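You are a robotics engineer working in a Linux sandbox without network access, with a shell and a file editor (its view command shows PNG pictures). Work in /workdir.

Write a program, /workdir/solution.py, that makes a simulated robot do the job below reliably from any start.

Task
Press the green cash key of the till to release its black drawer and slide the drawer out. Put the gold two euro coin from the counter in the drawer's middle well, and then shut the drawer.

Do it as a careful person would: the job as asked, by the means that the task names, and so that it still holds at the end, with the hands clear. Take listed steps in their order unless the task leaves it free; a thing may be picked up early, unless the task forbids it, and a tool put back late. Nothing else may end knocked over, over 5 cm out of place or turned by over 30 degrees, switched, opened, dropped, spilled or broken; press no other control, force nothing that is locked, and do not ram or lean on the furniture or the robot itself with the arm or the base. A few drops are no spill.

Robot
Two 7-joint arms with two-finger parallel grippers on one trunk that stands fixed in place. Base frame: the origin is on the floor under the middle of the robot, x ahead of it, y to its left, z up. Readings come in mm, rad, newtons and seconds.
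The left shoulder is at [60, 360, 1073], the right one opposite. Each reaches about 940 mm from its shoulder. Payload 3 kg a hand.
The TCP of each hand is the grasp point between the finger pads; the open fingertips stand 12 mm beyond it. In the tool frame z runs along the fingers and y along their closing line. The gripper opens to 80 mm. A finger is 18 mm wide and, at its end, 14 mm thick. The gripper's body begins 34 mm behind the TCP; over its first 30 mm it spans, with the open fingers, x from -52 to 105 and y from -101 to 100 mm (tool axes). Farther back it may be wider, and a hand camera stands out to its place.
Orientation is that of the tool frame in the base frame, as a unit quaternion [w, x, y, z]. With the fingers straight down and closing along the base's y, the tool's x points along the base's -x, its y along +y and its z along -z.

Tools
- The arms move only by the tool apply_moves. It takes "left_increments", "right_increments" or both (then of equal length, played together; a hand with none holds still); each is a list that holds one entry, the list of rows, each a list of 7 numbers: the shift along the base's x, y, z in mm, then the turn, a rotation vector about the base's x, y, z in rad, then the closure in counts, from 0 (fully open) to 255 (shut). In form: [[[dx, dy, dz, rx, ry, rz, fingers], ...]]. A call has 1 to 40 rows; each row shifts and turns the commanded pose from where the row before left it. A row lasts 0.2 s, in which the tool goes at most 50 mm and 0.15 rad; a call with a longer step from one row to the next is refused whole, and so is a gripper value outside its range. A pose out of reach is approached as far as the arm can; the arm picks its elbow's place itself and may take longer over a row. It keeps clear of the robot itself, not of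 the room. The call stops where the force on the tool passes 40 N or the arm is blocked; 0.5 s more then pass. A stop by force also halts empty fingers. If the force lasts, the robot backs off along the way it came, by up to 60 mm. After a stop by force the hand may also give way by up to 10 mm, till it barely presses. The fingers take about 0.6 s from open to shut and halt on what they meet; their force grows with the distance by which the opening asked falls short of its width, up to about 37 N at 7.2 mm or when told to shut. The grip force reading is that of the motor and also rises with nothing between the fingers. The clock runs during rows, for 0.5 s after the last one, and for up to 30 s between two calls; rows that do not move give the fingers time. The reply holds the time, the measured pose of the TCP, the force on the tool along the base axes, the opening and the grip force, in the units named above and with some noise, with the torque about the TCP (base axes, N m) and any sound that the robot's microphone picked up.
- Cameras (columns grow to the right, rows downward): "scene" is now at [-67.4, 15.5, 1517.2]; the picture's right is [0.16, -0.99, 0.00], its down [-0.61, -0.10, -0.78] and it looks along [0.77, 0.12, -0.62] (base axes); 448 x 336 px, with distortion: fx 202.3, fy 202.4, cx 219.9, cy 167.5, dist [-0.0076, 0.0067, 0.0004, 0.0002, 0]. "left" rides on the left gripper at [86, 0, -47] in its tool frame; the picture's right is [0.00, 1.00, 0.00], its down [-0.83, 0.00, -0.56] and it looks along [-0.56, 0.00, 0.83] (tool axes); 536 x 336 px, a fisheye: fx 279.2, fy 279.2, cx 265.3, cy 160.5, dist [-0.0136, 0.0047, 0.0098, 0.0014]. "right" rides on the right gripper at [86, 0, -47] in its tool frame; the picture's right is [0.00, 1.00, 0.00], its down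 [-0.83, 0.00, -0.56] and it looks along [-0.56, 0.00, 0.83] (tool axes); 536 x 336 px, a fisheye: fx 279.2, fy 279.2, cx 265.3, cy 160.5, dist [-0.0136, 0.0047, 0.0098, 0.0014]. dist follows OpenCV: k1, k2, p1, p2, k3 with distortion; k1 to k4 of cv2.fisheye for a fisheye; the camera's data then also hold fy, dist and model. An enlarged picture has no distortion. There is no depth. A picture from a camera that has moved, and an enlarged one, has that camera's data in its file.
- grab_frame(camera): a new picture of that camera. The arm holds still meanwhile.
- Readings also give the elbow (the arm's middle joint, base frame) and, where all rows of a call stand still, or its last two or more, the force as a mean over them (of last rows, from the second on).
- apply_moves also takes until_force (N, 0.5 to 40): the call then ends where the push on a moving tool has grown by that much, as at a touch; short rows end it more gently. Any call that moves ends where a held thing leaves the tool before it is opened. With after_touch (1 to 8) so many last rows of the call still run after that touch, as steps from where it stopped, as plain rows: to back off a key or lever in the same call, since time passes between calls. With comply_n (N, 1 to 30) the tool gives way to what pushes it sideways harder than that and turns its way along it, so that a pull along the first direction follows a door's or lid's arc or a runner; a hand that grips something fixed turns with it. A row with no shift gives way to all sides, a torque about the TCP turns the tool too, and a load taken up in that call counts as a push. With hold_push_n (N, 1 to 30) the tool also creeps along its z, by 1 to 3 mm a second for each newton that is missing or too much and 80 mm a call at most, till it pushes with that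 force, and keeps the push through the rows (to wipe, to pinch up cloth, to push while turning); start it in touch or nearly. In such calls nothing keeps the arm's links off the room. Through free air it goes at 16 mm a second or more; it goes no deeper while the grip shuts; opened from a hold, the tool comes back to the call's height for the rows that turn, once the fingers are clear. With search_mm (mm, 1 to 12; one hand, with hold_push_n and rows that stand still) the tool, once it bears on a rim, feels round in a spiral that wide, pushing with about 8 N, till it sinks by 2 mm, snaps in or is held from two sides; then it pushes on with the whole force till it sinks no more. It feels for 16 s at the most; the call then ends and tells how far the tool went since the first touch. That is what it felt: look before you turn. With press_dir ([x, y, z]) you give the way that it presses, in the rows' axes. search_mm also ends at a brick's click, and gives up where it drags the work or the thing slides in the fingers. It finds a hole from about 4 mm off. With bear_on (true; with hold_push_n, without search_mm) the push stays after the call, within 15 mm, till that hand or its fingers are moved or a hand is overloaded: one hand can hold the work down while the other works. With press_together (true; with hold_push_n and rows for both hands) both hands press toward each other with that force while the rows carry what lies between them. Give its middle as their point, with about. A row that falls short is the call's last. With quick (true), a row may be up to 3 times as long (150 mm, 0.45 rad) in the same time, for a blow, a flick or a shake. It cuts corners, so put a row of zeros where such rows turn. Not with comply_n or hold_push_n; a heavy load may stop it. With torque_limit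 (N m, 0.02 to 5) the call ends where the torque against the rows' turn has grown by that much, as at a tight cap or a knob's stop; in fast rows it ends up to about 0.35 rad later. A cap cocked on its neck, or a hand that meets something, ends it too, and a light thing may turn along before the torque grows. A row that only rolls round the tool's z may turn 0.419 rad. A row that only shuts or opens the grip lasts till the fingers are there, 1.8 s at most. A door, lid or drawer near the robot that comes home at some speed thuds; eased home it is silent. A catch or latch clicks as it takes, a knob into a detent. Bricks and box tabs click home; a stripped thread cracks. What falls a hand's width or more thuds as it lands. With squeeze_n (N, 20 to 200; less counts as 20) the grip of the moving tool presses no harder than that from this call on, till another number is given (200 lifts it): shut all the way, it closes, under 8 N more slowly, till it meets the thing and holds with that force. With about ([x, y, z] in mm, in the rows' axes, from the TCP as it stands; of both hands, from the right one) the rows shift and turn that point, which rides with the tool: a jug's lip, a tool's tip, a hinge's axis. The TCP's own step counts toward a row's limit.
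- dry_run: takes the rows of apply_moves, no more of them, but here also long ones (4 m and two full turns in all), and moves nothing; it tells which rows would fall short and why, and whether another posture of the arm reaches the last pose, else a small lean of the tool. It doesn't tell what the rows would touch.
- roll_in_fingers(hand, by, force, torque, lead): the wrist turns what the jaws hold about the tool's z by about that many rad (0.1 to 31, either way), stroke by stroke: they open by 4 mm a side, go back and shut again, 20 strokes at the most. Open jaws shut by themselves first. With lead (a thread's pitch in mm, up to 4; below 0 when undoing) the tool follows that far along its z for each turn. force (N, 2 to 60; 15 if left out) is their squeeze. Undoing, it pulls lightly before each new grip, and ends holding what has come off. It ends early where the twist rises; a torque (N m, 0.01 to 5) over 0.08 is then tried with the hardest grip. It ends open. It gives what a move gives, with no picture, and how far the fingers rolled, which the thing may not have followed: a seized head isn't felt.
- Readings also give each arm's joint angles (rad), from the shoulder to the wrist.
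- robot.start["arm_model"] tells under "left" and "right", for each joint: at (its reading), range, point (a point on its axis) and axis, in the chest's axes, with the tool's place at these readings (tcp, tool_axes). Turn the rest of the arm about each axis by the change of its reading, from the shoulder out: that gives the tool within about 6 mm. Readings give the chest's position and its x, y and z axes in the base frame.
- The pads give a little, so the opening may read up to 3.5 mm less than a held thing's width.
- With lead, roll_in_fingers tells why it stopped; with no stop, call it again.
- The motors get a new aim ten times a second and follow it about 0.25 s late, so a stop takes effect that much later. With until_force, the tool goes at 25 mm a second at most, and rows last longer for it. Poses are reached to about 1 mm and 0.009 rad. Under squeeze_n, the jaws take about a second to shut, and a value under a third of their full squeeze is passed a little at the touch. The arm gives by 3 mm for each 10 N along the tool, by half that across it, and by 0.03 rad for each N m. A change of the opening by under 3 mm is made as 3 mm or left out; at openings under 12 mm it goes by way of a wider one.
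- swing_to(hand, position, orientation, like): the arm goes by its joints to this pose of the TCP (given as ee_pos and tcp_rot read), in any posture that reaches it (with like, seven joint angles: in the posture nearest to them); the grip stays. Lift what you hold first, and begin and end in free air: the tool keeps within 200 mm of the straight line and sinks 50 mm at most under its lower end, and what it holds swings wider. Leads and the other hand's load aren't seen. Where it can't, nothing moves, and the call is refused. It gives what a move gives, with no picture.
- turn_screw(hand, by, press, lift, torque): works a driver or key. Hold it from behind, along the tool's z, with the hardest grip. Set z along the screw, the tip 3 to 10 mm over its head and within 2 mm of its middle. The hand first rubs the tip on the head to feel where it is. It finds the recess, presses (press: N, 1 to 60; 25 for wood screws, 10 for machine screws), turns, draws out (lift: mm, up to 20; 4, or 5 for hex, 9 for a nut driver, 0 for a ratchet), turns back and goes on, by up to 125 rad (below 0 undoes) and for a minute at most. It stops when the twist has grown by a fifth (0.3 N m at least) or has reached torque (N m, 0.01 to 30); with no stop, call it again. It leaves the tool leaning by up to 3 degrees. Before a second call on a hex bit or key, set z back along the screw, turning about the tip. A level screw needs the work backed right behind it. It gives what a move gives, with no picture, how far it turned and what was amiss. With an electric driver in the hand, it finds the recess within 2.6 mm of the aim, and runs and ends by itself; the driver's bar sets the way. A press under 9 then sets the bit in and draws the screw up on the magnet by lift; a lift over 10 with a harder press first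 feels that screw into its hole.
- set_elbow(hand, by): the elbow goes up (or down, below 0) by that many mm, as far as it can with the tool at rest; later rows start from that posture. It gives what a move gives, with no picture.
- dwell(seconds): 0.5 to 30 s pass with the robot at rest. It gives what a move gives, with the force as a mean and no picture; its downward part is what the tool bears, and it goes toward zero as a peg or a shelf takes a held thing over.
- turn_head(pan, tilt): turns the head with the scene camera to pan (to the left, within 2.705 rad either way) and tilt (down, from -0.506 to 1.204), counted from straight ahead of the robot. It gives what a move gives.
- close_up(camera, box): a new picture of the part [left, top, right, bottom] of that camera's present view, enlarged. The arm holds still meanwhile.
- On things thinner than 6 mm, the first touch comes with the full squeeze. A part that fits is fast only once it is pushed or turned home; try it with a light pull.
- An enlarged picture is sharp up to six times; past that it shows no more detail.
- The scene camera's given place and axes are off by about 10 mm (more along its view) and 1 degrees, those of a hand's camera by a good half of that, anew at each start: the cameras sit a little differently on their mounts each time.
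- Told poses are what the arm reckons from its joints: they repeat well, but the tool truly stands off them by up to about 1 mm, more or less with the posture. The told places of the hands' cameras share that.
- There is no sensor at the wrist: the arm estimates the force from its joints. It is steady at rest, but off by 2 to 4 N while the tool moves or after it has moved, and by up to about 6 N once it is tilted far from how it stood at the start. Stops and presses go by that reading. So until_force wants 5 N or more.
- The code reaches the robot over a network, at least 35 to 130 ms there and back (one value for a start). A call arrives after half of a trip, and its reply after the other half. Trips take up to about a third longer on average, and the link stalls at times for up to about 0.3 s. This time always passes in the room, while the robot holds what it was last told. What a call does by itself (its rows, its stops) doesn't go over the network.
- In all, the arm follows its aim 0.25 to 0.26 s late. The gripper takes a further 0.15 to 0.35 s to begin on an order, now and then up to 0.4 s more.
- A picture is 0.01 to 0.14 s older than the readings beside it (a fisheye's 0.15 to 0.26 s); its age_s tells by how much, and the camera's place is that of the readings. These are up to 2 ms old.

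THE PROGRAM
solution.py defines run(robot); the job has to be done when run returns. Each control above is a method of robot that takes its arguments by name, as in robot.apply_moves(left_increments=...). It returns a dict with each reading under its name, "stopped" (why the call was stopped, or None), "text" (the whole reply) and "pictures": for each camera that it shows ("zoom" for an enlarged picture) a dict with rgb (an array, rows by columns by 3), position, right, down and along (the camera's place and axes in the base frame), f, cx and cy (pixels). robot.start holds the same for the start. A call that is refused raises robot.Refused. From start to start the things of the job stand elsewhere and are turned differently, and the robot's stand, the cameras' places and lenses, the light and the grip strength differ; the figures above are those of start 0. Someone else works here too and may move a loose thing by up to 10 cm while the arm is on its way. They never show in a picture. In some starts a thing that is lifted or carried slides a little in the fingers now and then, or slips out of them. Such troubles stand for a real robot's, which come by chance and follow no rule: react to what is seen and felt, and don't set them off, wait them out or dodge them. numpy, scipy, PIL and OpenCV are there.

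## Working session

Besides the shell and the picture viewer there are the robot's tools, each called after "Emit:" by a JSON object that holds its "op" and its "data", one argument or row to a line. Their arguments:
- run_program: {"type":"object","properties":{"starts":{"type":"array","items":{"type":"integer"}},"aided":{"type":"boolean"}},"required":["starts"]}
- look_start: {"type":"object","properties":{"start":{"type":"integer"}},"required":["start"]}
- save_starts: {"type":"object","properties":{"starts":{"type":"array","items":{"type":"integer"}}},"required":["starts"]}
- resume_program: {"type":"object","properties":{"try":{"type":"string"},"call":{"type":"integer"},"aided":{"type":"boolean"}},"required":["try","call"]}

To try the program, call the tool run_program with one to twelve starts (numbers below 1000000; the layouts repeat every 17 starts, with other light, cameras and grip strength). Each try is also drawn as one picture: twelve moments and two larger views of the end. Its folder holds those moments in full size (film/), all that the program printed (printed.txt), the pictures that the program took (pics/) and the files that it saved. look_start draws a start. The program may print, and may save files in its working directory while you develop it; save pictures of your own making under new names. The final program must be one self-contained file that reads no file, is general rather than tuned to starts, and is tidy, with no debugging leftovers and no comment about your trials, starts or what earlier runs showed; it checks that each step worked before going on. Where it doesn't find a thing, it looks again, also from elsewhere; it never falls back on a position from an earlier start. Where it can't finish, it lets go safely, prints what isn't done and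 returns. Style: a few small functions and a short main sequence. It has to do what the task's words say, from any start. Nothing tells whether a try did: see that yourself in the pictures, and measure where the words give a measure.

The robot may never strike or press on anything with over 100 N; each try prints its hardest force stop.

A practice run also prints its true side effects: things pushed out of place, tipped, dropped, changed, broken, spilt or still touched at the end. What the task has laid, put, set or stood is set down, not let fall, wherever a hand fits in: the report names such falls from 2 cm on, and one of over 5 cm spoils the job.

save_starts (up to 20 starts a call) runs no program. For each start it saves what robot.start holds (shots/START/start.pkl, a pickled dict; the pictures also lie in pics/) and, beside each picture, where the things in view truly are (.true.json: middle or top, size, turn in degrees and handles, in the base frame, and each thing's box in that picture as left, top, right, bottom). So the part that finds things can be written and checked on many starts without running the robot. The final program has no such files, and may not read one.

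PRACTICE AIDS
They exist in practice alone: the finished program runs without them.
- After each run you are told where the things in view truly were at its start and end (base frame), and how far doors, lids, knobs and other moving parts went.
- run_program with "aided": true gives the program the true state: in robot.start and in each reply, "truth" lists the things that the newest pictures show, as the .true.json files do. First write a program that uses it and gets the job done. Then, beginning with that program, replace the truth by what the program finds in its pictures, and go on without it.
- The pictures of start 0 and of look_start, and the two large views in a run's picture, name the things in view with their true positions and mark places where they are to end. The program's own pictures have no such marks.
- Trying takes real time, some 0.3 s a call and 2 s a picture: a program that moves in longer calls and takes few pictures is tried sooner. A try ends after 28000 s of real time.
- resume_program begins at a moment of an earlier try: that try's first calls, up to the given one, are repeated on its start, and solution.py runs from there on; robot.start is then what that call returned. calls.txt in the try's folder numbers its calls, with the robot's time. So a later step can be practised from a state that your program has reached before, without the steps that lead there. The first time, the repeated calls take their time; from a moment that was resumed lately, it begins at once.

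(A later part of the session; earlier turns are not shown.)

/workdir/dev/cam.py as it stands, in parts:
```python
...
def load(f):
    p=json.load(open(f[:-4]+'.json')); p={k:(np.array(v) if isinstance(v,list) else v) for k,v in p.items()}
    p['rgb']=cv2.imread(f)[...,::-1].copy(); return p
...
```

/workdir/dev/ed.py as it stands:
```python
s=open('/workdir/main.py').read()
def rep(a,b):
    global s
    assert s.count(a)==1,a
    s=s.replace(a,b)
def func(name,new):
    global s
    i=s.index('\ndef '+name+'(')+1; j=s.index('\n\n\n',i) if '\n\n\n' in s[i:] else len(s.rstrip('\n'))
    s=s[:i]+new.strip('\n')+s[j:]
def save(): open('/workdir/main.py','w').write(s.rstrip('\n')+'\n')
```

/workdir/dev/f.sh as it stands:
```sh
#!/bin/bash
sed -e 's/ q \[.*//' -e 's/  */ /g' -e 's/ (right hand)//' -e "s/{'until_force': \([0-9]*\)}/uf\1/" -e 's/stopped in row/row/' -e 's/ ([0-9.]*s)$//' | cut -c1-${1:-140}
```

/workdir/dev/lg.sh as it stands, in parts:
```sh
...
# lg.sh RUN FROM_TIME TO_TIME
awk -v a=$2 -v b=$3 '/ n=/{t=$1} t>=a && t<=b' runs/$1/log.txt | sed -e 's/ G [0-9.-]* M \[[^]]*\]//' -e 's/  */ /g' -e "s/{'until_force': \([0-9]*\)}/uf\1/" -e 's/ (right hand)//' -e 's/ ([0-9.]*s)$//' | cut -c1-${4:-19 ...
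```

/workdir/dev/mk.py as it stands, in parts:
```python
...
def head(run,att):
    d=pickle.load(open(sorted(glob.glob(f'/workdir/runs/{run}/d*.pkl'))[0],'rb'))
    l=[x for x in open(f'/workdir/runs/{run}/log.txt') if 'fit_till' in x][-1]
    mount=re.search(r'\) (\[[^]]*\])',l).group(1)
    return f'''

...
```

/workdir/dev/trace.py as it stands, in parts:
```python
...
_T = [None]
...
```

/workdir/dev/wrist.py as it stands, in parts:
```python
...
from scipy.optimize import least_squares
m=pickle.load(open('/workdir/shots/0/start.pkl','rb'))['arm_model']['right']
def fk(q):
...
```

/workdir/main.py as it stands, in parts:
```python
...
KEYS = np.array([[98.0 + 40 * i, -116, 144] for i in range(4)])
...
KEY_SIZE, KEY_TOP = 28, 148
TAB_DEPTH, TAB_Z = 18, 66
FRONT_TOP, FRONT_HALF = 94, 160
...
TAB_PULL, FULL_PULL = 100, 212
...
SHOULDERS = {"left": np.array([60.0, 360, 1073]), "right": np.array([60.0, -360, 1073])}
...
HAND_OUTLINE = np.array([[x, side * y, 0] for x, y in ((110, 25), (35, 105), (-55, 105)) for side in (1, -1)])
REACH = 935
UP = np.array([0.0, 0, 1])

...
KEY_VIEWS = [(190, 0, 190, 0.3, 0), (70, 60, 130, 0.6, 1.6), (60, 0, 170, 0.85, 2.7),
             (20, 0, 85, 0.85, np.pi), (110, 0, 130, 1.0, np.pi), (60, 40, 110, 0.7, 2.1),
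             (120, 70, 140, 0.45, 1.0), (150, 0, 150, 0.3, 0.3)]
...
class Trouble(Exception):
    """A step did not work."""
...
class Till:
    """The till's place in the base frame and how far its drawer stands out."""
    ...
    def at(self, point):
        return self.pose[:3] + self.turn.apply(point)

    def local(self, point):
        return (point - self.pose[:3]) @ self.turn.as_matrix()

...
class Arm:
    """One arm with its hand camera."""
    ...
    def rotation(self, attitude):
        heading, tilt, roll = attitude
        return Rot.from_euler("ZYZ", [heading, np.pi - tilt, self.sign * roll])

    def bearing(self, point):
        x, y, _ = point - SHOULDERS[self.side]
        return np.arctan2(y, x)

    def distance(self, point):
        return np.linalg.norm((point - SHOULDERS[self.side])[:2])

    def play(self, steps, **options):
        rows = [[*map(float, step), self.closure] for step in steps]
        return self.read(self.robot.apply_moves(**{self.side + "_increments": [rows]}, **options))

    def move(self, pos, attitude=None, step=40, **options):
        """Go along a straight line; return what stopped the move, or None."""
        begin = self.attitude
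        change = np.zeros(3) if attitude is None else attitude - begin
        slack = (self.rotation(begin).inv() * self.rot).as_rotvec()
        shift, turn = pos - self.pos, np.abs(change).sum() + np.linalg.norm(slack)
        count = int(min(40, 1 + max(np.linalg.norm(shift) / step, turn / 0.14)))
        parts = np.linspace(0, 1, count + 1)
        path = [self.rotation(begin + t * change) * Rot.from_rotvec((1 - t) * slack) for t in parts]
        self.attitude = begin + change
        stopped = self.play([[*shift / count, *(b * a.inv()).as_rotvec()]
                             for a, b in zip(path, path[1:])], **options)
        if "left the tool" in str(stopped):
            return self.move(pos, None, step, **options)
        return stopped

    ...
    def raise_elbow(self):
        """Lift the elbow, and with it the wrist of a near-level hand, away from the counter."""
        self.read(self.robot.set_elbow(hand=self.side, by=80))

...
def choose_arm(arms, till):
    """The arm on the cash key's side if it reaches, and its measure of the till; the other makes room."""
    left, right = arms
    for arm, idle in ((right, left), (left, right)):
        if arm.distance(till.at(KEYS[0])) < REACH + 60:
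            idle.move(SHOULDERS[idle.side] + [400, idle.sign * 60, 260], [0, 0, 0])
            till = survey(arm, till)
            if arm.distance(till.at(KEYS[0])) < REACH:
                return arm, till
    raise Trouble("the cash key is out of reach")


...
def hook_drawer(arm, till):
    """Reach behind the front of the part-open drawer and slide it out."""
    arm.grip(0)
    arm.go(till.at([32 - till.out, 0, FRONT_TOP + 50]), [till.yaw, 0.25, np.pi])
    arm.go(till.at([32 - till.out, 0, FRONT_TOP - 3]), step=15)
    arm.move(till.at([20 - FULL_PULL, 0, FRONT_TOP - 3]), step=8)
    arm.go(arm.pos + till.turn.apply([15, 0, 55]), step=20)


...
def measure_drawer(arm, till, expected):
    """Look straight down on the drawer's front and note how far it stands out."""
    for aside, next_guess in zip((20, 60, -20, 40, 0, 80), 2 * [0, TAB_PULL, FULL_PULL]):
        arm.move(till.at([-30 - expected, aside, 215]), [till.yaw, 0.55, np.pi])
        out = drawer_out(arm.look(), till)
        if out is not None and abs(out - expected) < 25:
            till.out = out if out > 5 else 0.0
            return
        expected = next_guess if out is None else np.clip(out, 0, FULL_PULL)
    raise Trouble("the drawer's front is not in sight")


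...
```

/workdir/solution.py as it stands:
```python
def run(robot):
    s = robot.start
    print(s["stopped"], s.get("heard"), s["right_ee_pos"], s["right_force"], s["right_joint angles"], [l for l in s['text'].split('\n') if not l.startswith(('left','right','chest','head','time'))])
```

Emit:
{"op": "resume_program", "data": {
  "try": "039_start6010",
  "call": 47
}}

```text
start 6010: the program ran to its end; ended at 72 s after 0 calls; force stops 0; side effects: till drawer is still touched; picture: runs/040_start6010/film.png
truly, at the start (base frame, mm): cash key middle [851.0, 115.0, 994.0], slid to -0.0 (shut 0.0, open 4.0); cash drawer middle [862.0, 232.0, 884.0], slid to 0.0 (shut 0.0, open 220.0); two euro coin middle [324.0, 160.0, 851.0], turned -84.0 degrees; screw cap middle [515.0, 631.0, 1010.0], turned -84.0 degrees; card reader five key middle [475.0, 410.0, 881.0], slid to -0.0 (shut 0.0, open 2.0); card reader enter key middle [447.0, 386.0, 875.0], slid to -0.0 (shut 0.0, open 2.0); card reader cancel key middle [440.0, 418.0, 875.0], slid to -0.0 (shut 0.0, open 2.0); desk bell middle [315.0, 410.0, 881.0], turned -84.0 degrees; card reader middle [515.0, 420.0, 876.0], turned -76.0 degrees; bank card middle [389.0, 267.0, 850.0], turned -72.0 degrees
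truly, at the end (base frame, mm): cash key middle [851.0, 115.0, 994.0], slid to -0.0 (shut 0.0, open 4.0); cash drawer middle [759.0, 222.0, 884.0], slid to 102.8 (shut 0.0, open 220.0); two euro coin middle [324.0, 160.0, 851.0], turned -84.0 degrees; middle coin well top [704.0, 217.0, 864.0], turned -84.0 degrees; two cent coin middle [714.0, 303.0, 865.0], turned -84.0 degrees; twenty cent coin middle [712.0, 117.0, 865.0], turned -84.0 degrees; one euro coin middle [671.0, 334.0, 865.0], turned -84.0 degrees; zero key middle [840.0, 230.0, 994.0], slid to -0.0 (shut 0.0, open 4.0); double zero key middle [843.0, 194.0, 994.0], slid to -0.0 (shut 0.0, open 4.0); till power switch middle [846.0, 321.0, 992.0], turned to -8.0 degrees (shut 8.0, open -8.0); one key middle [880.0, 234.0, 994.0], slid to -0.0 (shut 0.0, open 4.0); two key middle [883.0, 198.0, 994.0], slid to -0.0 (shut 0.0, open 4.0); three key middle [887.0, 162.0, 994.0], slid to -0.0 (shut 0.0, open 4.0); card reader middle [515.0, 420.0, 876.0], turned -76.0 degrees; four key middle [919.0, 238.0, 994.0], slid to -0.0 (shut 0.0, open 4.0); five key middle [923.0, 202.0, 994.0], slid to -0.0 (shut 0.0, open 4.0)
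truly, parts that move: cash key slides from 0 (shut) to 4 (open) mm: -0 at the start, -0 to 3.6 on the way, -0 at the end; cash drawer slides from 0 (shut) to 220 (open) mm: 0 at the start, 0 to 102.8 on the way, 102.8 at the end; card reader five key slides from 0 (shut) to 2 (open) mm: -0 at the start, -0 to -0 on the way, -0 at the end; card reader enter key slides from 0 (shut) to 2 (open) mm: -0 at the start, -0 to -0 on the way, -0 at the end; card reader cancel key slides from 0 (shut) to 2 (open) mm: -0 at the start, -0 to -0 on the way, -0 at the end; card key slides from 0 (shut) to 4 (open) mm: -0 at the start, -0 to -0 on the way, -0 at the end; double zero key slides from 0 (shut) to 4 (open) mm: -0 at the start, -0 to -0 on the way, -0 at the end; three key slides from 0 (shut) to 4 (open) mm: -0 at the start, -0 to -0 on the way, -0 at the end
None None [661.0, 215.3, 941.0] [-0.2, -0.5, 1.7] [0.771, 1.442, 0.475, 0.112, -0.641, 1.414, -2.402] []
```

```bash
cd /workdir && cat > dev/reach.py <<'E'
import sys,json,glob; sys.path.insert(0,'/workdir')
from main import *
import pickle
class R: start=pickle.load(open('/workdir/shots/0/start.pkl','rb'))
def span(arm,pos,att):
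    z=arm.rotation(att).apply([0,0,1]); p=pos-207*z-SHOULDERS[arm.side]
    u=p-(p@z)*z; u/=np.linalg.norm(u)
    return np.linalg.norm(p-88*u)
def poses(arm,t):
    key=t.at([*KEYS[0,:2],KEY_TOP]); s=arm.sign
    ka=[arm.bearing(key), np.interp(arm.distance(key), [880, 940], [0.8, 1.0]), np.pi]
    P={'key':(key+[0,0,12],ka),'counter':(t.at([-70,0,15]),[t.yaw,.7,np.pi]),'tab':(t.at([-23,0,70]),[t.yaw,1.15,2.5]),
    'hook':(t.at([-65,0,144]),[t.yaw,.25,np.pi]),'hook.5':(t.at([-65,0,144]),[t.yaw,.5,np.pi]),'hook85':(t.at([-53,0,144]),[t.yaw,.5,np.pi]),
    'meas':(t.at([-30,20,215]),[t.yaw,.55,np.pi]),'measN':(t.at([-30,s*30,215]),[t.yaw,.55,np.pi]),
    'arc':(t.at([56-212,0,97]),[t.yaw,0,np.pi]),'lay':(t.at([70-212,0,70]),[t.yaw,0,np.pi]),'push':(t.at([-13,s*78,70]),[t.yaw,.6,np.pi])}
    k=t.at(KEYS[0]); h=arm.bearing(k)
    for i,(b,a,ab,ti,ro) in enumerate(KEY_VIEWS): P[f'v{i}']=(k+Rot.from_euler('z',h).apply([-b,s*a,ab]),[h,ti,ro])
    return {n:span(arm,*p) for n,p in P.items()}
def mk(kx,ky,yaw): return Till([*(np.array([kx,ky,994])-Rot.from_euler('z',yaw).apply(KEYS[0])),yaw])
r,l=Arm(R,'right'),Arm(R,'left')
first=True
for name,a,t in [('9',r,mk(851,115,.105)),('11',r,mk(917,-17,.11)),('4',r,mk(928,-101,-.09)),('x',r,mk(820,180,.12)),('x',r,mk(820,180,-.12)),('x',r,mk(890,65,-.12)),('x',r,mk(935,-35,-.12)),('x',r,mk(975,-180,-.12)),('L',l,mk(900,60,.12)),('L',l,mk(935,-20,.12)),('L',l,mk(935,-20,-.12)),('Rsurv',r,mk(930,115,.1))]:
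    P=poses(a,t)
    if first: print('      dist ',*[f'{n:>6}' for n in P]); first=False
    print(f'{name:5} {a.distance(t.at(KEYS[0])):5.0f}',*[f'{v:6.0f}' for v in P.values()])
E
python dev/reach.py; python - <<'E'
import json,glob
for s in range(17):
    T={}
    for f in glob.glob(f'/workdir/shots/{s}/pics/*.true.json'):
        for t in json.load(open(f))['things']: T[t['name']]=t
    print(s,T['cash key']['centre'][:2],T['two euro coin']['yaw'],end=' | ')
E
```

```text
      dist     key counter    tab   hook hook.5 hook85   meas  measN    arc    lay   push     v0     v1     v2     v3     v4     v5     v6     v7
9       923    704    664    672    723    687    696    730    698    688    696    666    652    687    669    693    598    676    670    673
11      923    704    625    640    688    648    658    691    668    649    658    646    652    688    669    694    598    677    671    673
4       906    690    634    644    695    657    666    700    671    658    666    642    637    671    653    677    581    660    654    657
x       932    712    690    696    746    712    720    754    720    713    720    685    661    697    678    703    607    686    679    682
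x       932    712    758    760    803    776    782    816    774    778    783    727    661    697    678    703    607    686    679    682
x       932    712    716    720    768    737    745    779    741    738    745    701    661    697    678    703    607    686    680    682
x       933    713    685    692    742    707    716    750    717    708    716    683    662    698    679    704    608    687    680    683
x       933    712    644    657    706    667    677    710    685    668    677    660    661    697    678    703    607    686    680    682
L       892    679    508    525    572    530    541    557    553    531    540    532    624    658    639    663    567    646    641    644
L       954    733    570    583    633    593    603    617    612    594    603    586    680    718    699    724    629    707    700    702
L       954    733    573    600    640    596    607    628    626    596    607    619    680    718    699    724    629    707    700    702
Rsurv   991    770    721    731    781    744    753    786    757    745    753    729    714    754    736    761    665    743    735    737
0 [891.0, -8.0] -86.0 | 1 [843.0, -33.0] -86.0 | 2 [839.0, -62.0] -91.0 | 3 [894.0, -65.0] -87.0 | 4 [928.0, -101.0] -95.0 | 5 [861.0, -15.0] -95.0 | 6 [823.0, -102.0] -94.0 | 7 [884.0, 9.0] -83.0 | 8 [908.0, -195.0] -97.0 | 9 [851.0, 115.0] -84.0 | 10 [897.0, -187.0] -96.0 | 11 [917.0, -17.0] -84.0 | 12 [847.0, -47.0] -90.0 | 13 [825.0, -115.0] -94.0 | 14 [870.0, -38.0] -97.0 | 15 [833.0, -95.0] -88.0 | 16 [920.0, -69.0] -91.0 | 
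```

```bash
cd /workdir && PYTHONPATH=dev python - <<'E'
from ed import *
rep("REACH = 935\n","WRIST_BACK, WRIST_ASIDE = 207, 88\nWRIST_REACH, KEY_REACH, FRONT_REACH = 712, 935, 908\n")
rep('''    def play(self, steps, **options):''','''    def overreach(self, till):
        """By how much the cash key or the drawer's front lies too far from the shoulder."""
        return max(self.distance(till.at(KEYS[0])) - KEY_REACH, self.distance(till.pose[:3]) - FRONT_REACH)

    def within_reach(self, pos, attitude):
        """pos, drawn toward the shoulder as far as it takes to keep the elbow bent."""
        fingers = self.rotation(attitude).apply(UP)
        wrist = pos - WRIST_BACK * fingers - SHOULDERS[self.side]
        across = wrist - (wrist @ fingers) * fingers
        wrist -= WRIST_ASIDE * across / np.linalg.norm(across)
        return pos - wrist * max(0, 1 - WRIST_REACH / np.linalg.norm(wrist))

    def play(self, steps, **options):''')
rep('''        shift, turn = pos - self.pos, np.abs(change).sum() + np.linalg.norm(slack)
''','''        shift = self.within_reach(pos, begin + change) - self.pos
        turn = np.abs(change).sum() + np.linalg.norm(slack)
''')
rep("if arm.distance(till.at(KEYS[0])) < REACH + 60:","if arm.overreach(till) < 60:")
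rep("if arm.distance(till.at(KEYS[0])) < REACH:","if arm.overreach(till) < 0:")
rep('raise Trouble("the cash key is out of reach")','raise Trouble("the till is out of reach")')
rep("[till.yaw, 0.25, np.pi])","[till.yaw, 0.5, np.pi])")
rep("arm.move(till.at([20 - FULL_PULL, 0, FRONT_TOP - 3]), step=8)","arm.move(till.at([22 - FULL_PULL, 0, FRONT_TOP - 3]), step=8)")
rep("zip((20, 60, -20, 40, 0, 80), 2 * [0, TAB_PULL, FULL_PULL])","zip((20, -20, 40, -40, 0, -60), 2 * [0, TAB_PULL, FULL_PULL])")
rep("till.at([-30 - expected, aside, 215])","till.at([-30 - expected, arm.sign * aside, 215])")
save()
E
cat main.py dev/trace.py > solution.py
```

```text
(no output)
```

Emit:
{"op": "run_program", "data": {
  "starts": [6010,128,6009]
}}

```text
start 6010: the program ran to its end; ended at 136 s after 91 calls; force stops 0; side effects: none; picture: runs/041_start6010/film.png
truly, at the start (base frame, mm): cash key middle [851.0, 115.0, 994.0], slid to -0.0 (shut 0.0, open 4.0); cash drawer middle [862.0, 232.0, 884.0], slid to 0.0 (shut 0.0, open 220.0); two euro coin middle [324.0, 160.0, 851.0], turned -84.0 degrees; screw cap middle [515.0, 631.0, 1010.0], turned -84.0 degrees; card reader five key middle [475.0, 410.0, 881.0], slid to -0.0 (shut 0.0, open 2.0); card reader enter key middle [447.0, 386.0, 875.0], slid to -0.0 (shut 0.0, open 2.0); card reader cancel key middle [440.0, 418.0, 875.0], slid to -0.0 (shut 0.0, open 2.0); desk bell middle [315.0, 410.0, 881.0], turned -84.0 degrees; card reader middle [515.0, 420.0, 876.0], turned -76.0 degrees; bank card middle [389.0, 267.0, 850.0], turned -72.0 degrees
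truly, at the end (base frame, mm): cash key middle [851.0, 115.0, 994.0], slid to -0.0 (shut 0.0, open 4.0); cash drawer middle [862.0, 232.0, 884.0], slid to -0.0 (shut 0.0, open 220.0); two euro coin middle [824.0, 231.0, 865.0], turned -85.0 degrees; double zero key middle [843.0, 194.0, 994.0], slid to -0.0 (shut 0.0, open 4.0); zero key middle [840.0, 230.0, 994.0], slid to -0.0 (shut 0.0, open 4.0); two key middle [883.0, 198.0, 994.0], slid to -0.0 (shut 0.0, open 4.0); one key middle [880.0, 234.0, 994.0], slid to -0.0 (shut 0.0, open 4.0); three key middle [887.0, 162.0, 994.0], slid to -0.0 (shut 0.0, open 4.0); till power switch middle [846.0, 321.0, 992.0], turned to -8.0 degrees (shut 8.0, open -8.0); card key middle [891.0, 118.0, 994.0], slid to -0.0 (shut 0.0, open 4.0); five key middle [923.0, 202.0, 994.0], slid to -0.0 (shut 0.0, open 4.0); four key middle [919.0, 238.0, 994.0], slid to -0.0 (shut 0.0, open 4.0); six key middle [926.0, 166.0, 994.0], slid to -0.0 (shut 0.0, open 4.0); plus key middle [931.0, 122.0, 994.0], slid to -0.0 (shut 0.0, open 4.0); eight key middle [963.0, 206.0, 994.0], slid to -0.0 (shut 0.0, open 4.0); seven key middle [959.0, 242.0, 994.0], slid to -0.0 (shut 0.0, open 4.0)
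truly, parts that move: cash key slides from 0 (shut) to 4 (open) mm: -0 at the start, -0 to 3.8 on the way, -0 at the end; cash drawer slides from 0 (shut) to 220 (open) mm: 0 at the start, 0 to 212.1 on the way, -0 at the end; card reader five key slides from 0 (shut) to 2 (open) mm: -0 at the start, -0 to -0 on the way, -0 at the end; card reader enter key slides from 0 (shut) to 2 (open) mm: -0 at the start, -0 to -0 on the way, -0 at the end; card reader cancel key slides from 0 (shut) to 2 (open) mm: -0 at the start, -0 to -0 on the way, -0 at the end; card key slides from 0 (shut) to 4 (open) mm: -0 at the start, -0 to -0 on the way, -0 at the end; double zero key slides from 0 (shut) to 4 (open) mm: -0 at the start, -0 to -0 on the way, -0 at the end; three key slides from 0 (shut) to 4 (open) mm: -0 at the start, -0 to -0 on the way, -0 at the end
Done: the coin lies in the middle well and the drawer is shut.

start 128: the program ran to its end; ended at 146 s after 91 calls; force stops 0; side effects: none; picture: runs/041_start128/film.png
truly, at the start (base frame, mm): cash key middle [851.0, 115.0, 994.0], slid to -0.0 (shut 0.0, open 4.0); cash drawer middle [862.0, 232.0, 884.0], slid to 0.0 (shut 0.0, open 220.0); two euro coin middle [324.0, 160.0, 851.0], turned -84.0 degrees
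truly, at the end (base frame, mm): cash key middle [851.0, 115.0, 994.0], slid to -0.0 (shut 0.0, open 4.0); cash drawer middle [862.0, 232.0, 884.0], slid to -0.0 (shut 0.0, open 220.0); two euro coin middle [823.0, 228.0, 865.0], turned -88.0 degrees; double zero key middle [843.0, 194.0, 994.0], slid to -0.0 (shut 0.0, open 4.0); zero key middle [840.0, 230.0, 994.0], slid to -0.0 (shut 0.0, open 4.0); two key middle [883.0, 198.0, 994.0], slid to -0.0 (shut 0.0, open 4.0); one key middle [880.0, 234.0, 994.0], slid to -0.0 (shut 0.0, open 4.0); three key middle [887.0, 162.0, 994.0], slid to -0.0 (shut 0.0, open 4.0); till power switch middle [846.0, 321.0, 992.0], turned to -8.0 degrees (shut 8.0, open -8.0); card key middle [891.0, 118.0, 994.0], slid to -0.0 (shut 0.0, open 4.0); five key middle [923.0, 202.0, 994.0], slid to -0.0 (shut 0.0, open 4.0); four key middle [919.0, 238.0, 994.0], slid to -0.0 (shut 0.0, open 4.0); six key middle [926.0, 166.0, 994.0], slid to -0.0 (shut 0.0, open 4.0); plus key middle [931.0, 122.0, 994.0], slid to -0.0 (shut 0.0, open 4.0); eight key middle [963.0, 206.0, 994.0], slid to -0.0 (shut 0.0, open 4.0); seven key middle [959.0, 242.0, 994.0], slid to -0.0 (shut 0.0, open 4.0)
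truly, parts that move: cash key slides from 0 (shut) to 4 (open) mm: -0 at the start, -0 to 3.6 on the way, -0 at the end; cash drawer slides from 0 (shut) to 220 (open) mm: 0 at the start, 0 to 214.6 on the way, -0 at the end; card key slides from 0 (shut) to 4 (open) mm: -0 at the start, -0 to -0 on the way, -0 at the end; double zero key slides from 0 (shut) to 4 (open) mm: -0 at the start, -0 to -0 on the way, -0 at the end; three key slides from 0 (shut) to 4 (open) mm: -0 at the start, -0 to -0 on the way, -0 at the end; zero key slides from 0 (shut) to 4 (open) mm: -0 at the start, -0 to -0 on the way, -0 at the end; two key slides from 0 (shut) to 4 (open) mm: -0 at the start, -0 to -0 on the way, -0 at the end; plus key slides from 0 (shut) to 4 (open) mm: -0 at the start, -0 to -0 on the way, -0 at the end
Done: the coin lies in the middle well and the drawer is shut.

start 6009: the program ran to its end; ended at 138 s after 91 calls; force stops 0; side effects: none; picture: runs/041_start6009/film.png
truly, at the start (base frame, mm): cash key middle [908.0, -195.0, 994.0], slid to -0.0 (shut 0.0, open 4.0); cash drawer middle [944.0, -82.0, 884.0], slid to 0.0 (shut 0.0, open 220.0); two euro coin middle [403.0, -39.0, 851.0], turned -97.0 degrees; screw cap middle [689.0, 381.0, 1010.0], turned -97.0 degrees; card reader five key middle [603.0, 173.0, 881.0], slid to -0.0 (shut 0.0, open 2.0); card reader cancel key middle [570.0, 189.0, 875.0], slid to -0.0 (shut 0.0, open 2.0); card reader enter key middle [571.0, 156.0, 875.0], slid to -0.0 (shut 0.0, open 2.0); screw cap middle [719.0, 468.0, 1010.0], turned -97.0 degrees; card reader middle [644.0, 174.0, 876.0], turned -89.0 degrees; desk bell middle [447.0, 207.0, 881.0], turned -97.0 degrees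; empty refill bottle middle [689.0, 381.0, 932.0], turned -97.0 degrees
truly, at the end (base frame, mm): cash key middle [908.0, -195.0, 994.0], slid to -0.0 (shut 0.0, open 4.0); cash drawer middle [944.0, -82.0, 884.0], slid to -0.0 (shut 0.0, open 220.0); two euro coin middle [906.0, -78.0, 865.0], turned -98.0 degrees; double zero key middle [918.0, -115.0, 994.0], slid to -0.0 (shut 0.0, open 4.0); zero key middle [922.0, -80.0, 994.0], slid to -0.0 (shut 0.0, open 4.0); two key middle [957.0, -120.0, 994.0], slid to -0.0 (shut 0.0, open 4.0); one key middle [961.0, -84.0, 994.0], slid to -0.0 (shut 0.0, open 4.0); three key middle [953.0, -156.0, 994.0], slid to -0.0 (shut 0.0, open 4.0); till power switch middle [947.0, 8.0, 992.0], turned to -8.0 degrees (shut 8.0, open -8.0); card key middle [948.0, -199.0, 994.0], slid to -0.0 (shut 0.0, open 4.0); five key middle [997.0, -125.0, 994.0], slid to -0.0 (shut 0.0, open 4.0); four key middle [1001.0, -89.0, 994.0], slid to -0.0 (shut 0.0, open 4.0); six key middle [993.0, -160.0, 994.0], slid to -0.0 (shut 0.0, open 4.0); plus key middle [988.0, -204.0, 994.0], slid to -0.0 (shut 0.0, open 4.0); eight key middle [1037.0, -129.0, 994.0], slid to -0.0 (shut 0.0, open 4.0); seven key middle [1041.0, -94.0, 994.0], slid to -0.0 (shut 0.0, open 4.0)
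truly, parts that move: cash key slides from 0 (shut) to 4 (open) mm: -0 at the start, -0 to 3.9 on the way, -0 at the end; cash drawer slides from 0 (shut) to 220 (open) mm: 0 at the start, 0 to 216.4 on the way, -0 at the end; card reader five key slides from 0 (shut) to 2 (open) mm: -0 at the start, -0 to -0 on the way, -0 at the end; card reader cancel key slides from 0 (shut) to 2 (open) mm: -0 at the start, -0 to -0 on the way, -0 at the end; card reader enter key slides from 0 (shut) to 2 (open) mm: -0 at the start, -0 to -0 on the way, -0 at the end; double zero key slides from 0 (shut) to 4 (open) mm: -0 at the start, -0 to -0 on the way, -0 at the end; card key slides from 0 (shut) to 4 (open) mm: -0 at the start, -0 to -0 on the way, -0 at the end; three key slides from 0 (shut) to 4 (open) mm: -0 at the start, -0 to -0 on the way, -0 at the end
Done: the coin lies in the middle well and the drawer is shut.
```

```bash
cd /workdir && n=$(ls runs | tail -1 | cut -c1-3); for s in 6010 128 6009; do echo == $s; sed -n '/> hook_drawer/,/> measure/p' runs/${n}_start$s/log.txt | sed -e 's/ G .* q / q /' -e 's/ el .*//' -e 's/  */ /g' | cut -c1-120 | tail -5; grep drawer_out runs/${n}_start$s/log.txt | tr '\n' ' '; echo; sed -n '/> shut_drawer/,$p' runs/${n}_start$s/log.txt | grep until_f | dev/f.sh;  grep -o ' r n=.* q \[[^]]*' runs/${n}_start$s/log.txt | sed 's/.*q \[//' | awk '{print $4}' | sort -n | head -3 | tr '\n' ' '; done
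```

```text
== 6010
 68.4 r n=3 [-65. -0.6 145.3] w 0.0 F [-1.7, -0.4, -0.1] q [ 0.7 0.9 0.2 1. -0.6 0.9 -2.2]
 69.8 r n=4 [-64.9 -0.1 89.4] w 0.0 F [-0.4, -1.6, 0.2] q [ 0.7 1. 0.2 1. -0.6 0.8 -2.1]
 73.6 r n=16 [-190.3 0.5 91.8] w 0.0 F [-0.1, -1.9, -0.8] q [ 0.8 0.6 0.1 1.6 -0.7 0.7 -1.8]
 74.8 r n=3 [-175.2 1.1 146.2] w 0.0 F [-2.1, 1.4, -0.8] q [ 0.7 0.6 0.2 1.5 -0.7 0.8 -1.9]
> measure_drawer
= drawer_out 97.00 (0.0s) = drawer_out 212.00 (0.0s) = drawer_out -1.00 (0.0s) 
 129.7 r n=37 [-14.7 -79. 70.8] w 0.0 F [-4.9, -2.2, 0.1] uf10 click row 28: touch G 18.2 M [ 0.1 -0.3 -0.1]
0.7 0.8 0.8 == 128
 75.4 r n=3 [-64. -0.3 144.4] w 0.0 F [0.4, -0.2, -1.5] q [ 0.8 0.9 0.1 1.1 -0.5 0.9 -2.2]
 76.9 r n=4 [-66.2 0.1 91.7] w 0.0 F [-0.4, 0.2, -1.3] q [ 0.8 0.9 0.1 1.1 -0.5 0.8 -2.1]
 80.9 r n=16 [-189.4 -1. 91.7] w 0.0 F [2.3, 0.9, -0.6] q [ 0.9 0.6 -0. 1.6 -0.6 0.6 -1.9]
 82.9 r n=3 [-174.7 -0.9 145.9] w 0.0 F [1.5, 0.4, -1.5] q [ 0.9 0.6 0. 1.6 -0.6 0.7 -2. ]
> measure_drawer
= drawer_out 97.00 (0.0s) = drawer_out 213.00 (0.0s) = drawer_out -1.00 (0.0s) 
 139.4 r n=39 [-12.2 -78.6 69.8] w 0.0 F [-0.5, -0.6, -0.4] uf10 click row 33: touch G 16.7 M [-0.1 -0.1 0.1]
0.7 0.9 0.9 == 6009
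 70.8 r n=3 [-64. -0.7 144.3] w 0.0 F [-0.3, 0.4, 0.8] q [ 0.6 0.6 -0.2 1.6 -0.3 0.6 -2.3]
 72.2 r n=4 [-63.5 1. 91.1] w 0.0 F [0.0, 0.0, -0.3] q [ 0.6 0.6 -0.2 1.6 -0.3 0.5 -2.3]
 75.9 r n=16 [-190.9 -0.3 89.9] w 0.0 F [0.1, -0.5, -0.8] q [ 0.8 0.4 -0.3 2.1 -0.6 0.4 -2. ]
 77.1 r n=3 [-175.6 0.3 145.4] w 0.0 F [0.2, -1.3, -1.1] q [ 0.8 0.3 -0.3 2. -0.5 0.5 -2.1]
> measure_drawer
= drawer_out 96.00 (0.0s) = drawer_out 215.00 (0.0s) = drawer_out -2.00 (0.0s) 
 131.4 r n=37 [-12.1 -76.3 69.3] w 0.0 F [0.3, -1.2, 0.2] uf10 click row 31: touch G 16.2 M [-0. 0. 0.1]
1.3 1.3 1.4 
```

```bash
cd /workdir && cp main.py dev/main_v8.py; for s in 6010 128; do python - <<E
import re
cur=None
for l in open('runs/041_start$s/log.txt'):
    if l.startswith('>'): cur=l.split()[1]
    g=re.search(r' r n=.* q \[(.*?)\]',l)
    if g and float(g.group(1).split()[3])<0.95: print(cur,l[:45],g.group(1))
E
done; sed -e 's/FRONT_REACH = 712, 935, 908/FRONT_REACH = 712, 935, 800/' main.py | cat - dev/trace.py > solution.py
```

```text
press_cash_key     30.0 r n=3 [  93.6 -118.3  175.3] w 0.0 F  0.3  1.1  0.4  0.9 -0.8  0.3 -2.7
press_cash_key     33.2 r n=13 [  93.4 -117.9  157.9] w 0.0   0.3  1.1  0.4  0.9 -0.8  0.3 -2.7
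carry_over_front    103.4 r n=7 [-143.     0.9   71.5] w 24.2   0.7  1.   0.2  0.9 -0.2  1.2 -2.4
lay_coin    104.2 r n=1 [-141.4   -0.2   61.7] w 24.2   0.7  1.   0.2  0.9 -0.2  1.2 -2.4
lay_coin    106.0 r n=6 [-142.4    0.3   34.8] w 24.2   0.7  1.   0.2  0.9 -0.2  1.2 -2.4
lay_coin    108.2 r n=9 [-141.7    0.6   26.4] w 24.2   0.7  1.   0.2  0.9 -0.2  1.2 -2.4
lay_coin    109.4 r n=1 [-141.7    0.6   26.4] w 36.3   0.7  1.   0.2  0.9 -0.2  1.2 -2.4
lay_coin    111.2 r n=6 [-141.9   -0.3  133. ] w 36.3   0.7  1.   0.2  0.8 -0.2  1.4 -2.4
measure_drawer    132.9 r n=2 [-31.1 -20.8 215.3] w 0.0 F [-  0.7  0.9  0.2  0.8 -0.5  1.  -2.3
measure_drawer    133.7 r n=1 [-29.8 -20.3 214.5] w 0.0 F [-  0.7  0.9  0.2  0.8 -0.5  1.  -2.3
withdraw    136.1 r n=2 [-68.2 -26.6 342.8] w 0.0 F [-  0.7  0.8  0.2  0.7 -0.5  1.2 -2.3
press_cash_key     33.0 r n=3 [  93.9 -117.7  174.7] w 0.0 F  0.3  1.1  0.4  0.9 -0.7  0.3 -2.8
press_cash_key     36.3 r n=13 [  93.7 -117.8  158.3] w 0.0   0.3  1.1  0.4  0.9 -0.7  0.2 -2.8
lay_coin    120.0 r n=6 [-142.7   -0.1  133.6] w 36.5   0.8  0.9  0.1  0.9 -0.1  1.3 -2.4
measure_drawer    142.7 r n=2 [-30.7 -19.6 214.9] w 0.0 F [1  0.7  0.9  0.1  0.9 -0.5  1.  -2.3
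measure_drawer    143.5 r n=1 [-30.3 -19.2 214.8] w 0.0 F [1  0.7  0.9  0.1  0.9 -0.5  1.  -2.3
withdraw    146.1 r n=2 [-66.2 -23.9 344.2] w 0.0 F [0  0.8  0.8  0.1  0.7 -0.4  1.2 -2.4
```

Emit:
{"op": "run_program", "data": {
  "starts": [6010]
}}

```text
start 6010: the program ran to its end; ended at 45 s after 32 calls; force stops 0; side effects: none; picture: runs/042_start6010/film.png
truly, at the start (base frame, mm): cash key middle [851.0, 115.0, 994.0], slid to -0.0 (shut 0.0, open 4.0); cash drawer middle [862.0, 232.0, 884.0], slid to 0.0 (shut 0.0, open 220.0); two euro coin middle [324.0, 160.0, 851.0], turned -84.0 degrees; screw cap middle [515.0, 631.0, 1010.0], turned -84.0 degrees; card reader five key middle [475.0, 410.0, 881.0], slid to -0.0 (shut 0.0, open 2.0); card reader enter key middle [447.0, 386.0, 875.0], slid to -0.0 (shut 0.0, open 2.0); card reader cancel key middle [440.0, 418.0, 875.0], slid to -0.0 (shut 0.0, open 2.0); desk bell middle [315.0, 410.0, 881.0], turned -84.0 degrees; card reader middle [515.0, 420.0, 876.0], turned -76.0 degrees; bank card middle [389.0, 267.0, 850.0], turned -72.0 degrees
truly, at the end (base frame, mm): cash key middle [851.0, 115.0, 994.0], slid to -0.0 (shut 0.0, open 4.0); cash drawer middle [862.0, 232.0, 884.0], slid to 0.0 (shut 0.0, open 220.0); two euro coin middle [324.0, 160.0, 851.0], turned -84.0 degrees; zero key middle [840.0, 230.0, 994.0], slid to -0.0 (shut 0.0, open 4.0); double zero key middle [843.0, 194.0, 994.0], slid to -0.0 (shut 0.0, open 4.0); till power switch middle [846.0, 321.0, 992.0], turned to -8.0 degrees (shut 8.0, open -8.0); one key middle [880.0, 234.0, 994.0], slid to -0.0 (shut 0.0, open 4.0); two key middle [883.0, 198.0, 994.0], slid to -0.0 (shut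 0.0, open 4.0); three key middle [887.0, 162.0, 994.0], slid to -0.0 (shut 0.0, open 4.0); card key middle [891.0, 118.0, 994.0], slid to -0.0 (shut 0.0, open 4.0); four key middle [919.0, 238.0, 994.0], slid to -0.0 (shut 0.0, open 4.0); five key middle [923.0, 202.0, 994.0], slid to -0.0 (shut 0.0, open 4.0); six key middle [926.0, 166.0, 994.0], slid to -0.0 (shut 0.0, open 4.0); plus key middle [931.0, 122.0, 994.0], slid to -0.0 (shut 0.0, open 4.0); card reader middle [515.0, 420.0, 876.0], turned -76.0 degrees; dip dish middle [424.0, 119.0, 865.0], turned -84.0 degrees
truly, parts that move: cash key slides from 0 (shut) to 4 (open) mm: -0 at the start, -0 to 3.7 on the way, -0 at the end; cash drawer slides from 0 (shut) to 220 (open) mm: 0 at the start, 0 to 0 on the way, 0 at the end; card reader five key slides from 0 (shut) to 2 (open) mm: -0 at the start, -0 to -0 on the way, -0 at the end; card reader enter key slides from 0 (shut) to 2 (open) mm: -0 at the start, -0 to -0 on the way, -0 at the end; card reader cancel key slides from 0 (shut) to 2 (open) mm: -0 at the start, -0 to -0 on the way, -0 at the end; double zero key slides from 0 (shut) to 4 (open) mm: -0 at the start, -0 to -0 on the way, -0 at the end; zero key slides from 0 (shut) to 4 (open) mm: -0 at the start, -0 to -0 on the way, -0 at the end; two key slides from 0 (shut) to 4 (open) mm: -0 at the start, -0 to -0 on the way, -0 at the end
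Not done: open the drawer, put the coin in the middle well, shut the drawer (the left hand fell short: out of reach).
```

```bash
cd /workdir && sed -e 's/ w .* q / q /' -e 's/  */ /g' runs/042_start6010/log.txt | grep -v "find_keys\|fit_till" | cut -c1-120; python - <<'E'
import pickle
d=pickle.load(open('shots/0/start.pkl','rb'))
print(d['arm_model']['left']['range'])
E
```

```text
> spot_till
> overviews
= overviews <generator object overviews at 0x7fd190ad5120> (0.0s)
= spot_till Till(key=[844.4 133.1 983.2] tab=[724.6 236.9 905.2] yaw=0.1069) (0.1s)
> choose_arm
 3.9 r n=9 [-343.8 -625.5 494.2] q [ 0.2 -0.4 -0.3 1.8 -0.1 1.7 -0. ] el [ 8. -393. 1394.]
> survey
 6.0 l n=8 [-79.3 -44.7 334.9] q [ 0.2 0. 0.1 1.9 -0. 1. 0. ] el [ 147. 335. 1387.]
 6.8 l n=1 [-78. -44.5 334.1] q [ 0.2 0. 0.1 1.9 -0. 1. 0. ] el [ 147. 335. 1387.]
 10.6 l n=14 [ 54.9 -34.2 273.5] q [ 0. 0.3 0.2 1.7 -0. 0.5 -1.7] el [ 237. 338. 1346.]
 11.4 l n=1 [ 54.8 -34.2 273.9] q [ 0. 0.3 0.2 1.7 -0. 0.5 -1.7] el [ 237. 338. 1346.]
 14.2 l n=10 [ 43. -93.4 313.5] q [-0. 0.3 0.3 1.7 -0.3 0.2 -2.5] el [ 239. 337. 1345.]
 15.0 l n=1 [ 43. -93.4 313.5] q [-0. 0.3 0.3 1.7 -0.3 0.2 -2.5] el [ 239. 337. 1345.]
 16.6 l n=4 [ 78.9 -108.2 228.7] q [ 0. 0.6 0.3 1.6 -0.6 0.1 -2.7] el [ 294. 334. 1299.]
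 17.3 l n=1 [ 79.1 -108.1 228.4] q [ 0. 0.6 0.3 1.6 -0.6 0.1 -2.7] el [ 294. 334. 1299.]
= survey Till(key=[849.1 115.6 995.2] tab=[730.5 220.8 917.2] yaw=0.0959) (0.4s)
= choose_arm <<run_path>.Arm object at 0x7fd1a4bb9550> Till(key=[849.1 115.6 995.2] tab=[730.5 220.8 917.2] yaw=0.0959) 
> feel_counter
 19.3 l n=1 [ 79.4 -108.1 228.1] q [ 0. 0.6 0.3 1.6 -0.6 0.1 -2.7] el [ 294. 334. 1299.]
 20.9 l n=5 [-70.2 0.1 215.4] q [ 0.2 0.1 -0. 2.2 -0.8 0.2 -2.1] el [ 158. 341. 1384.]
 22.9 l n=7 [-71.3 -0.7 29.6] q [ 0.4 0.5 -0.2 2. -1.8 0.1 -1. ] el [ 264. 302. 1321.]
 25.6 l n=14 [-71. 0.5 14.1] q [ 0.4 0.5 -0.2 2. -1.9 0.1 -1. ] el [ 273. 301. 1314.]
 27.4 l n=6 [-71.5 0. 216. ] q [ 0.3 0.1 -0.1 2.2 -0.8 0.3 -2.1] el [ 156. 340. 1384.]
> open_drawer
> press_cash_key
 28.2 l n=1 [-71.5 -0.1 215.9] q [ 0.3 0.1 -0.1 2.2 -0.8 0.3 -2.1] el [ 157. 340. 1384.]
 29.8 l n=5 [ 75.2 -115. 223.2] q [ 0. 0.6 0.3 1.6 -0.5 0.2 -2.8] el [ 293. 326. 1299.]
 31.0 l n=3 [ 95.9 -115.3 174.3] q [ 0.1 0.7 0.2 1.5 -0.5 0.1 -2.8] el [ 319. 322. 1268.]
 34.1 l n=12 [ 96.1 -115.5 158.3] q [ 0.1 0.7 0.2 1.5 -0.5 0.1 -2.8] el [ 323. 317. 1262.]
 35.1 l n=2 [ 76.2 -115.1 222.2] q [ 0. 0.6 0.3 1.6 -0.5 0.2 -2.8] el [ 294. 327. 1298.]
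> pull_tab
> wedge_tab
 37.7 l n=10 [-55.6 0.6 199.9] q [ 1.5 0.7 -1.3 2.4 -0.1 -0.5 -1.7] el [ 161. 145. 1297.]
 39.1 l n=1 [-55.7 0.1 200. ] q [ 1.5 0.7 -1.3 2.4 -0.1 -0.5 -1.7] el [ 161. 144. 1296.]
 40.1 l n=2 [-51.1 -0.1 149.3] q [ 1.4 0.8 -1.2 2.4 -0. -0.6 -1.6] el [ 185. 124. 1261.]
 elbow None [ 1.4 0.8 -1.2 2.4 0.1 -0.6 -1.8] [ 188. 134. 1271.] [-51.2 -0. 149.6]
 41.9 l n=6 [-51.1 -0.9 144.9] q [ 1.3 0.8 -1.1 2.4 0.1 -0.6 -1.8] el [ 188. 132. 1269.]
! wedge_tab Trouble('the left hand fell short: out of reach')
! pull_tab Trouble('the left hand fell short: out of reach')
! open_drawer Trouble('the left hand fell short: out of reach')
> withdraw
 43.3 l n=4 [-106.2 -0.6 170.1] q [ 1.6 0.8 -1.4 2.5 -0.1 -0.6 -1.6] el [ 127. 118. 1281.]
 44.5 l n=3 [-105.6 -0.7 249.9] q [ 1.8 0.7 -1.6 2.5 -0.1 -0.4 -1.7] el [ 92. 156. 1326.]
[[-2.86234, 2.86234], [-1.72788, 1.72788], [-2.86234, 2.86234], [0.10472, 3.03687], [-2.86234, 2.86234], [-0.57596, 3.12414], [-3.64774, 2.07694]]
```

View /workdir/runs/042_start6010/film.png

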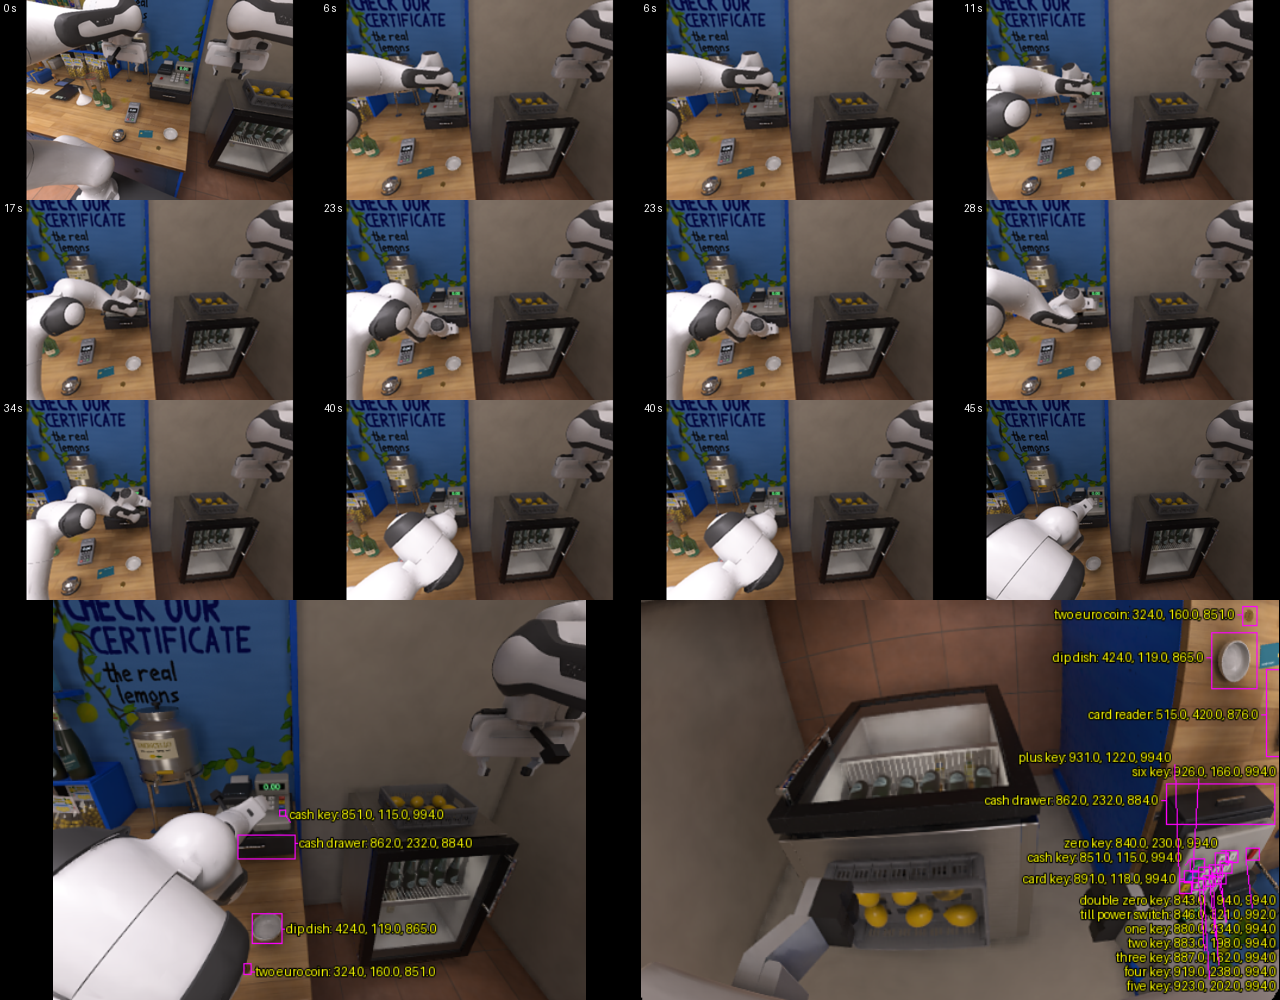

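```bash
cd /workdir && cat > dev/stands.py <<'E'
import json,glob,io,contextlib
with contextlib.redirect_stdout(io.StringIO()): from reach import *
S=[]
for s in range(17):
    T={}
    for f in glob.glob(f'/workdir/shots/{s}/pics/*.true.json'):
        for t in json.load(open(f))['things']: T[t['name']]=t
    k=np.array(T['cash key']['centre'][:2]); d=np.array(T['cash drawer']['centre'][:2])
    yaw=np.radians(T['two euro coin']['yaw']+90)
    t=mk(*k,yaw); p=t.local(np.zeros(3)); c=t.local(np.array(T['two euro coin']['centre']))
    S.append([p[0],p[1],np.degrees(yaw),c[0],c[1]])
S=np.array(S)
def till_of(x,y,yaw):
    o=-Rot.from_euler('z',yaw).apply([x,y,0]); return Till([o[0],o[1],850,yaw])
if __name__=='__main__':
    np.set_printoptions(suppress=True,precision=0,linewidth=200); print(S.T)
    rng=np.random.default_rng(0); lo,hi=S[:,:3].min(0),S[:,:3].max(0); m=(hi-lo)/16; lo,hi=lo-m,hi+m; print(lo,hi)
    O=[]
    for x,y,a in rng.uniform(lo,hi,(3000,3)):
        t=till_of(x,y,np.radians(a)); O.append([r.distance(t.at(KEYS[0])),r.distance(t.pose[:3]),l.distance(t.at(KEYS[0])),l.distance(t.pose[:3]),np.degrees(r.bearing(t.pose[:3])-t.yaw),np.degrees(t.yaw-l.bearing(t.pose[:3]))])
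    O=np.array(O); bad=(O[:,0]>935)|(O[:,1]>908); print(bad.mean(),(O[:,0]>935).mean(),(O[:,1]>908).mean()); print(O.min(0),O.max(0)); print(O[bad].min(0),O[bad].max(0))
    K=np.array([[r.distance(t.at(KEYS[0])),r.distance(t.pose[:3]),np.degrees(r.bearing(t.pose[:3])-t.yaw)] for t in (till_of(x,y,np.radians(a)) for x,y,a in S[:,:3])]); print(K.T)
E
PYTHONPATH=dev python dev/stands.py
```

```text
Traceback (most recent call last):
  File "/workdir/dev/stands.py", line 2, in <module>
    with contextlib.redirect_stdout(io.StringIO()): from reach import *
                                                    ^^^^^^^^^^^^^^^^^^^
  File "/workdir/dev/reach.py", line 2, in <module>
    from main import *
  File "/workdir/main.py", line 9, in <module>
    import cv2
ModuleNotFoundError: No module named 'cv2'
```

```bash
cd /workdir && python dev/stands.py
```

```text
[[-790. -741. -742. -791. -835. -761. -730. -781. -827. -760. -814. -812. -749. -733. -770. -731. -823.]
 [ -46.  -24.  -69.   -4.  -96. -176.  -72.  -17.  -33. -141.  -24.   -3.  -69.  -59. -184.    8.  -63.]
 [   4.    4.   -1.    3.   -5.   -5.   -4.    7.   -7.    6.   -6.    6.    0.   -4.   -7.    2.   -1.]
 [-422. -422. -423. -422. -423. -422. -421. -422. -422. -421. -421. -422. -423. -422. -423. -422. -423.]
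 [ -21.  -22.  -20.  -19.  -25.  -20.  -19.  -20.  -23.  -16.  -19.  -19.  -24.  -20.  -24.  -19.  -24.]]
[-842. -196.   -8.] [-724.   20.    8.]
0.176 0.17133333333333334 0.14733333333333334
[748. 703. 772. 643.  23.  12.] [1023.  995. 1050.  910.   41.   30.]
[929. 880. 774. 646.  23.  12.] [1023.  995.  975.  837.   38.   27.]
[[902. 849. 834. 885. 906. 872. 805. 903. 864. 923. 855. 923. 847. 803. 872. 817. 908.]
 [859. 805. 800. 835. 869. 854. 773. 855. 819. 895. 809. 871. 812. 769. 854. 770. 866.]
 [ 28.  29.  32.  26.  31.  38.  33.  27.  28.  34.  28.  25.  32.  33.  39.  27.  29.]]
```

```bash
cd /workdir && sed -n 22,28p runs/042_start6010/calls.txt; grep fit_till runs/042_start6010/log.txt | tail -1; cat main.py dev/trace.py - > solution.py <<'E'

def run(robot):
    arm = Arm(robot, "left"); yaw = 0.0959
    till = Till([*(np.array([849.1, 115.6, 994.2]) - Rot.from_euler('z', yaw).apply(KEYS[0])), yaw]); _T[0] = till
    arm.attitude = np.array([arm.bearing(till.at(KEYS[0])), 0.8, np.pi]); arm.closure = 255
    def bf(gap, lift=0): return till.at([-gap, 0, TAB_Z + 4 + lift])
    A = np.array([till.yaw, np.radians(66), np.radians(145)])
    arm.move(bf(55, 150), A + [arm.sign * 0.6, 0, 0])
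    arm.move(bf(70, 90))
    arm.raise_elbow()
    arm.move(bf(60, 80), A + [arm.sign * 0.3, 0, 0])
    arm.move(bf(50, 70), A)
    arm.raise_elbow()
    arm.move(bf(36, 10), step=15)
    arm.move(bf(125, 10), step=15)
    arm.move(bf(145, 110))
    arm.move(till.at([-130, 20, 215]), [till.yaw, 0.55, np.pi])
E
```

```text
22 29.8 s apply_moves
23 31.0 s apply_moves
24 34.1 s apply_moves
25 35.1 s apply_moves
26 37.7 s apply_moves
27 39.1 s apply_moves
28 40.1 s apply_moves
= fit_till Till(key=[849.1 115.6 995.2] tab=[730.5 220.8 917.2] yaw=0.0959) [-2.704, -0.126, -0.17, -0.011, -0.002, 0.002] 0.41 (0.0s)
```

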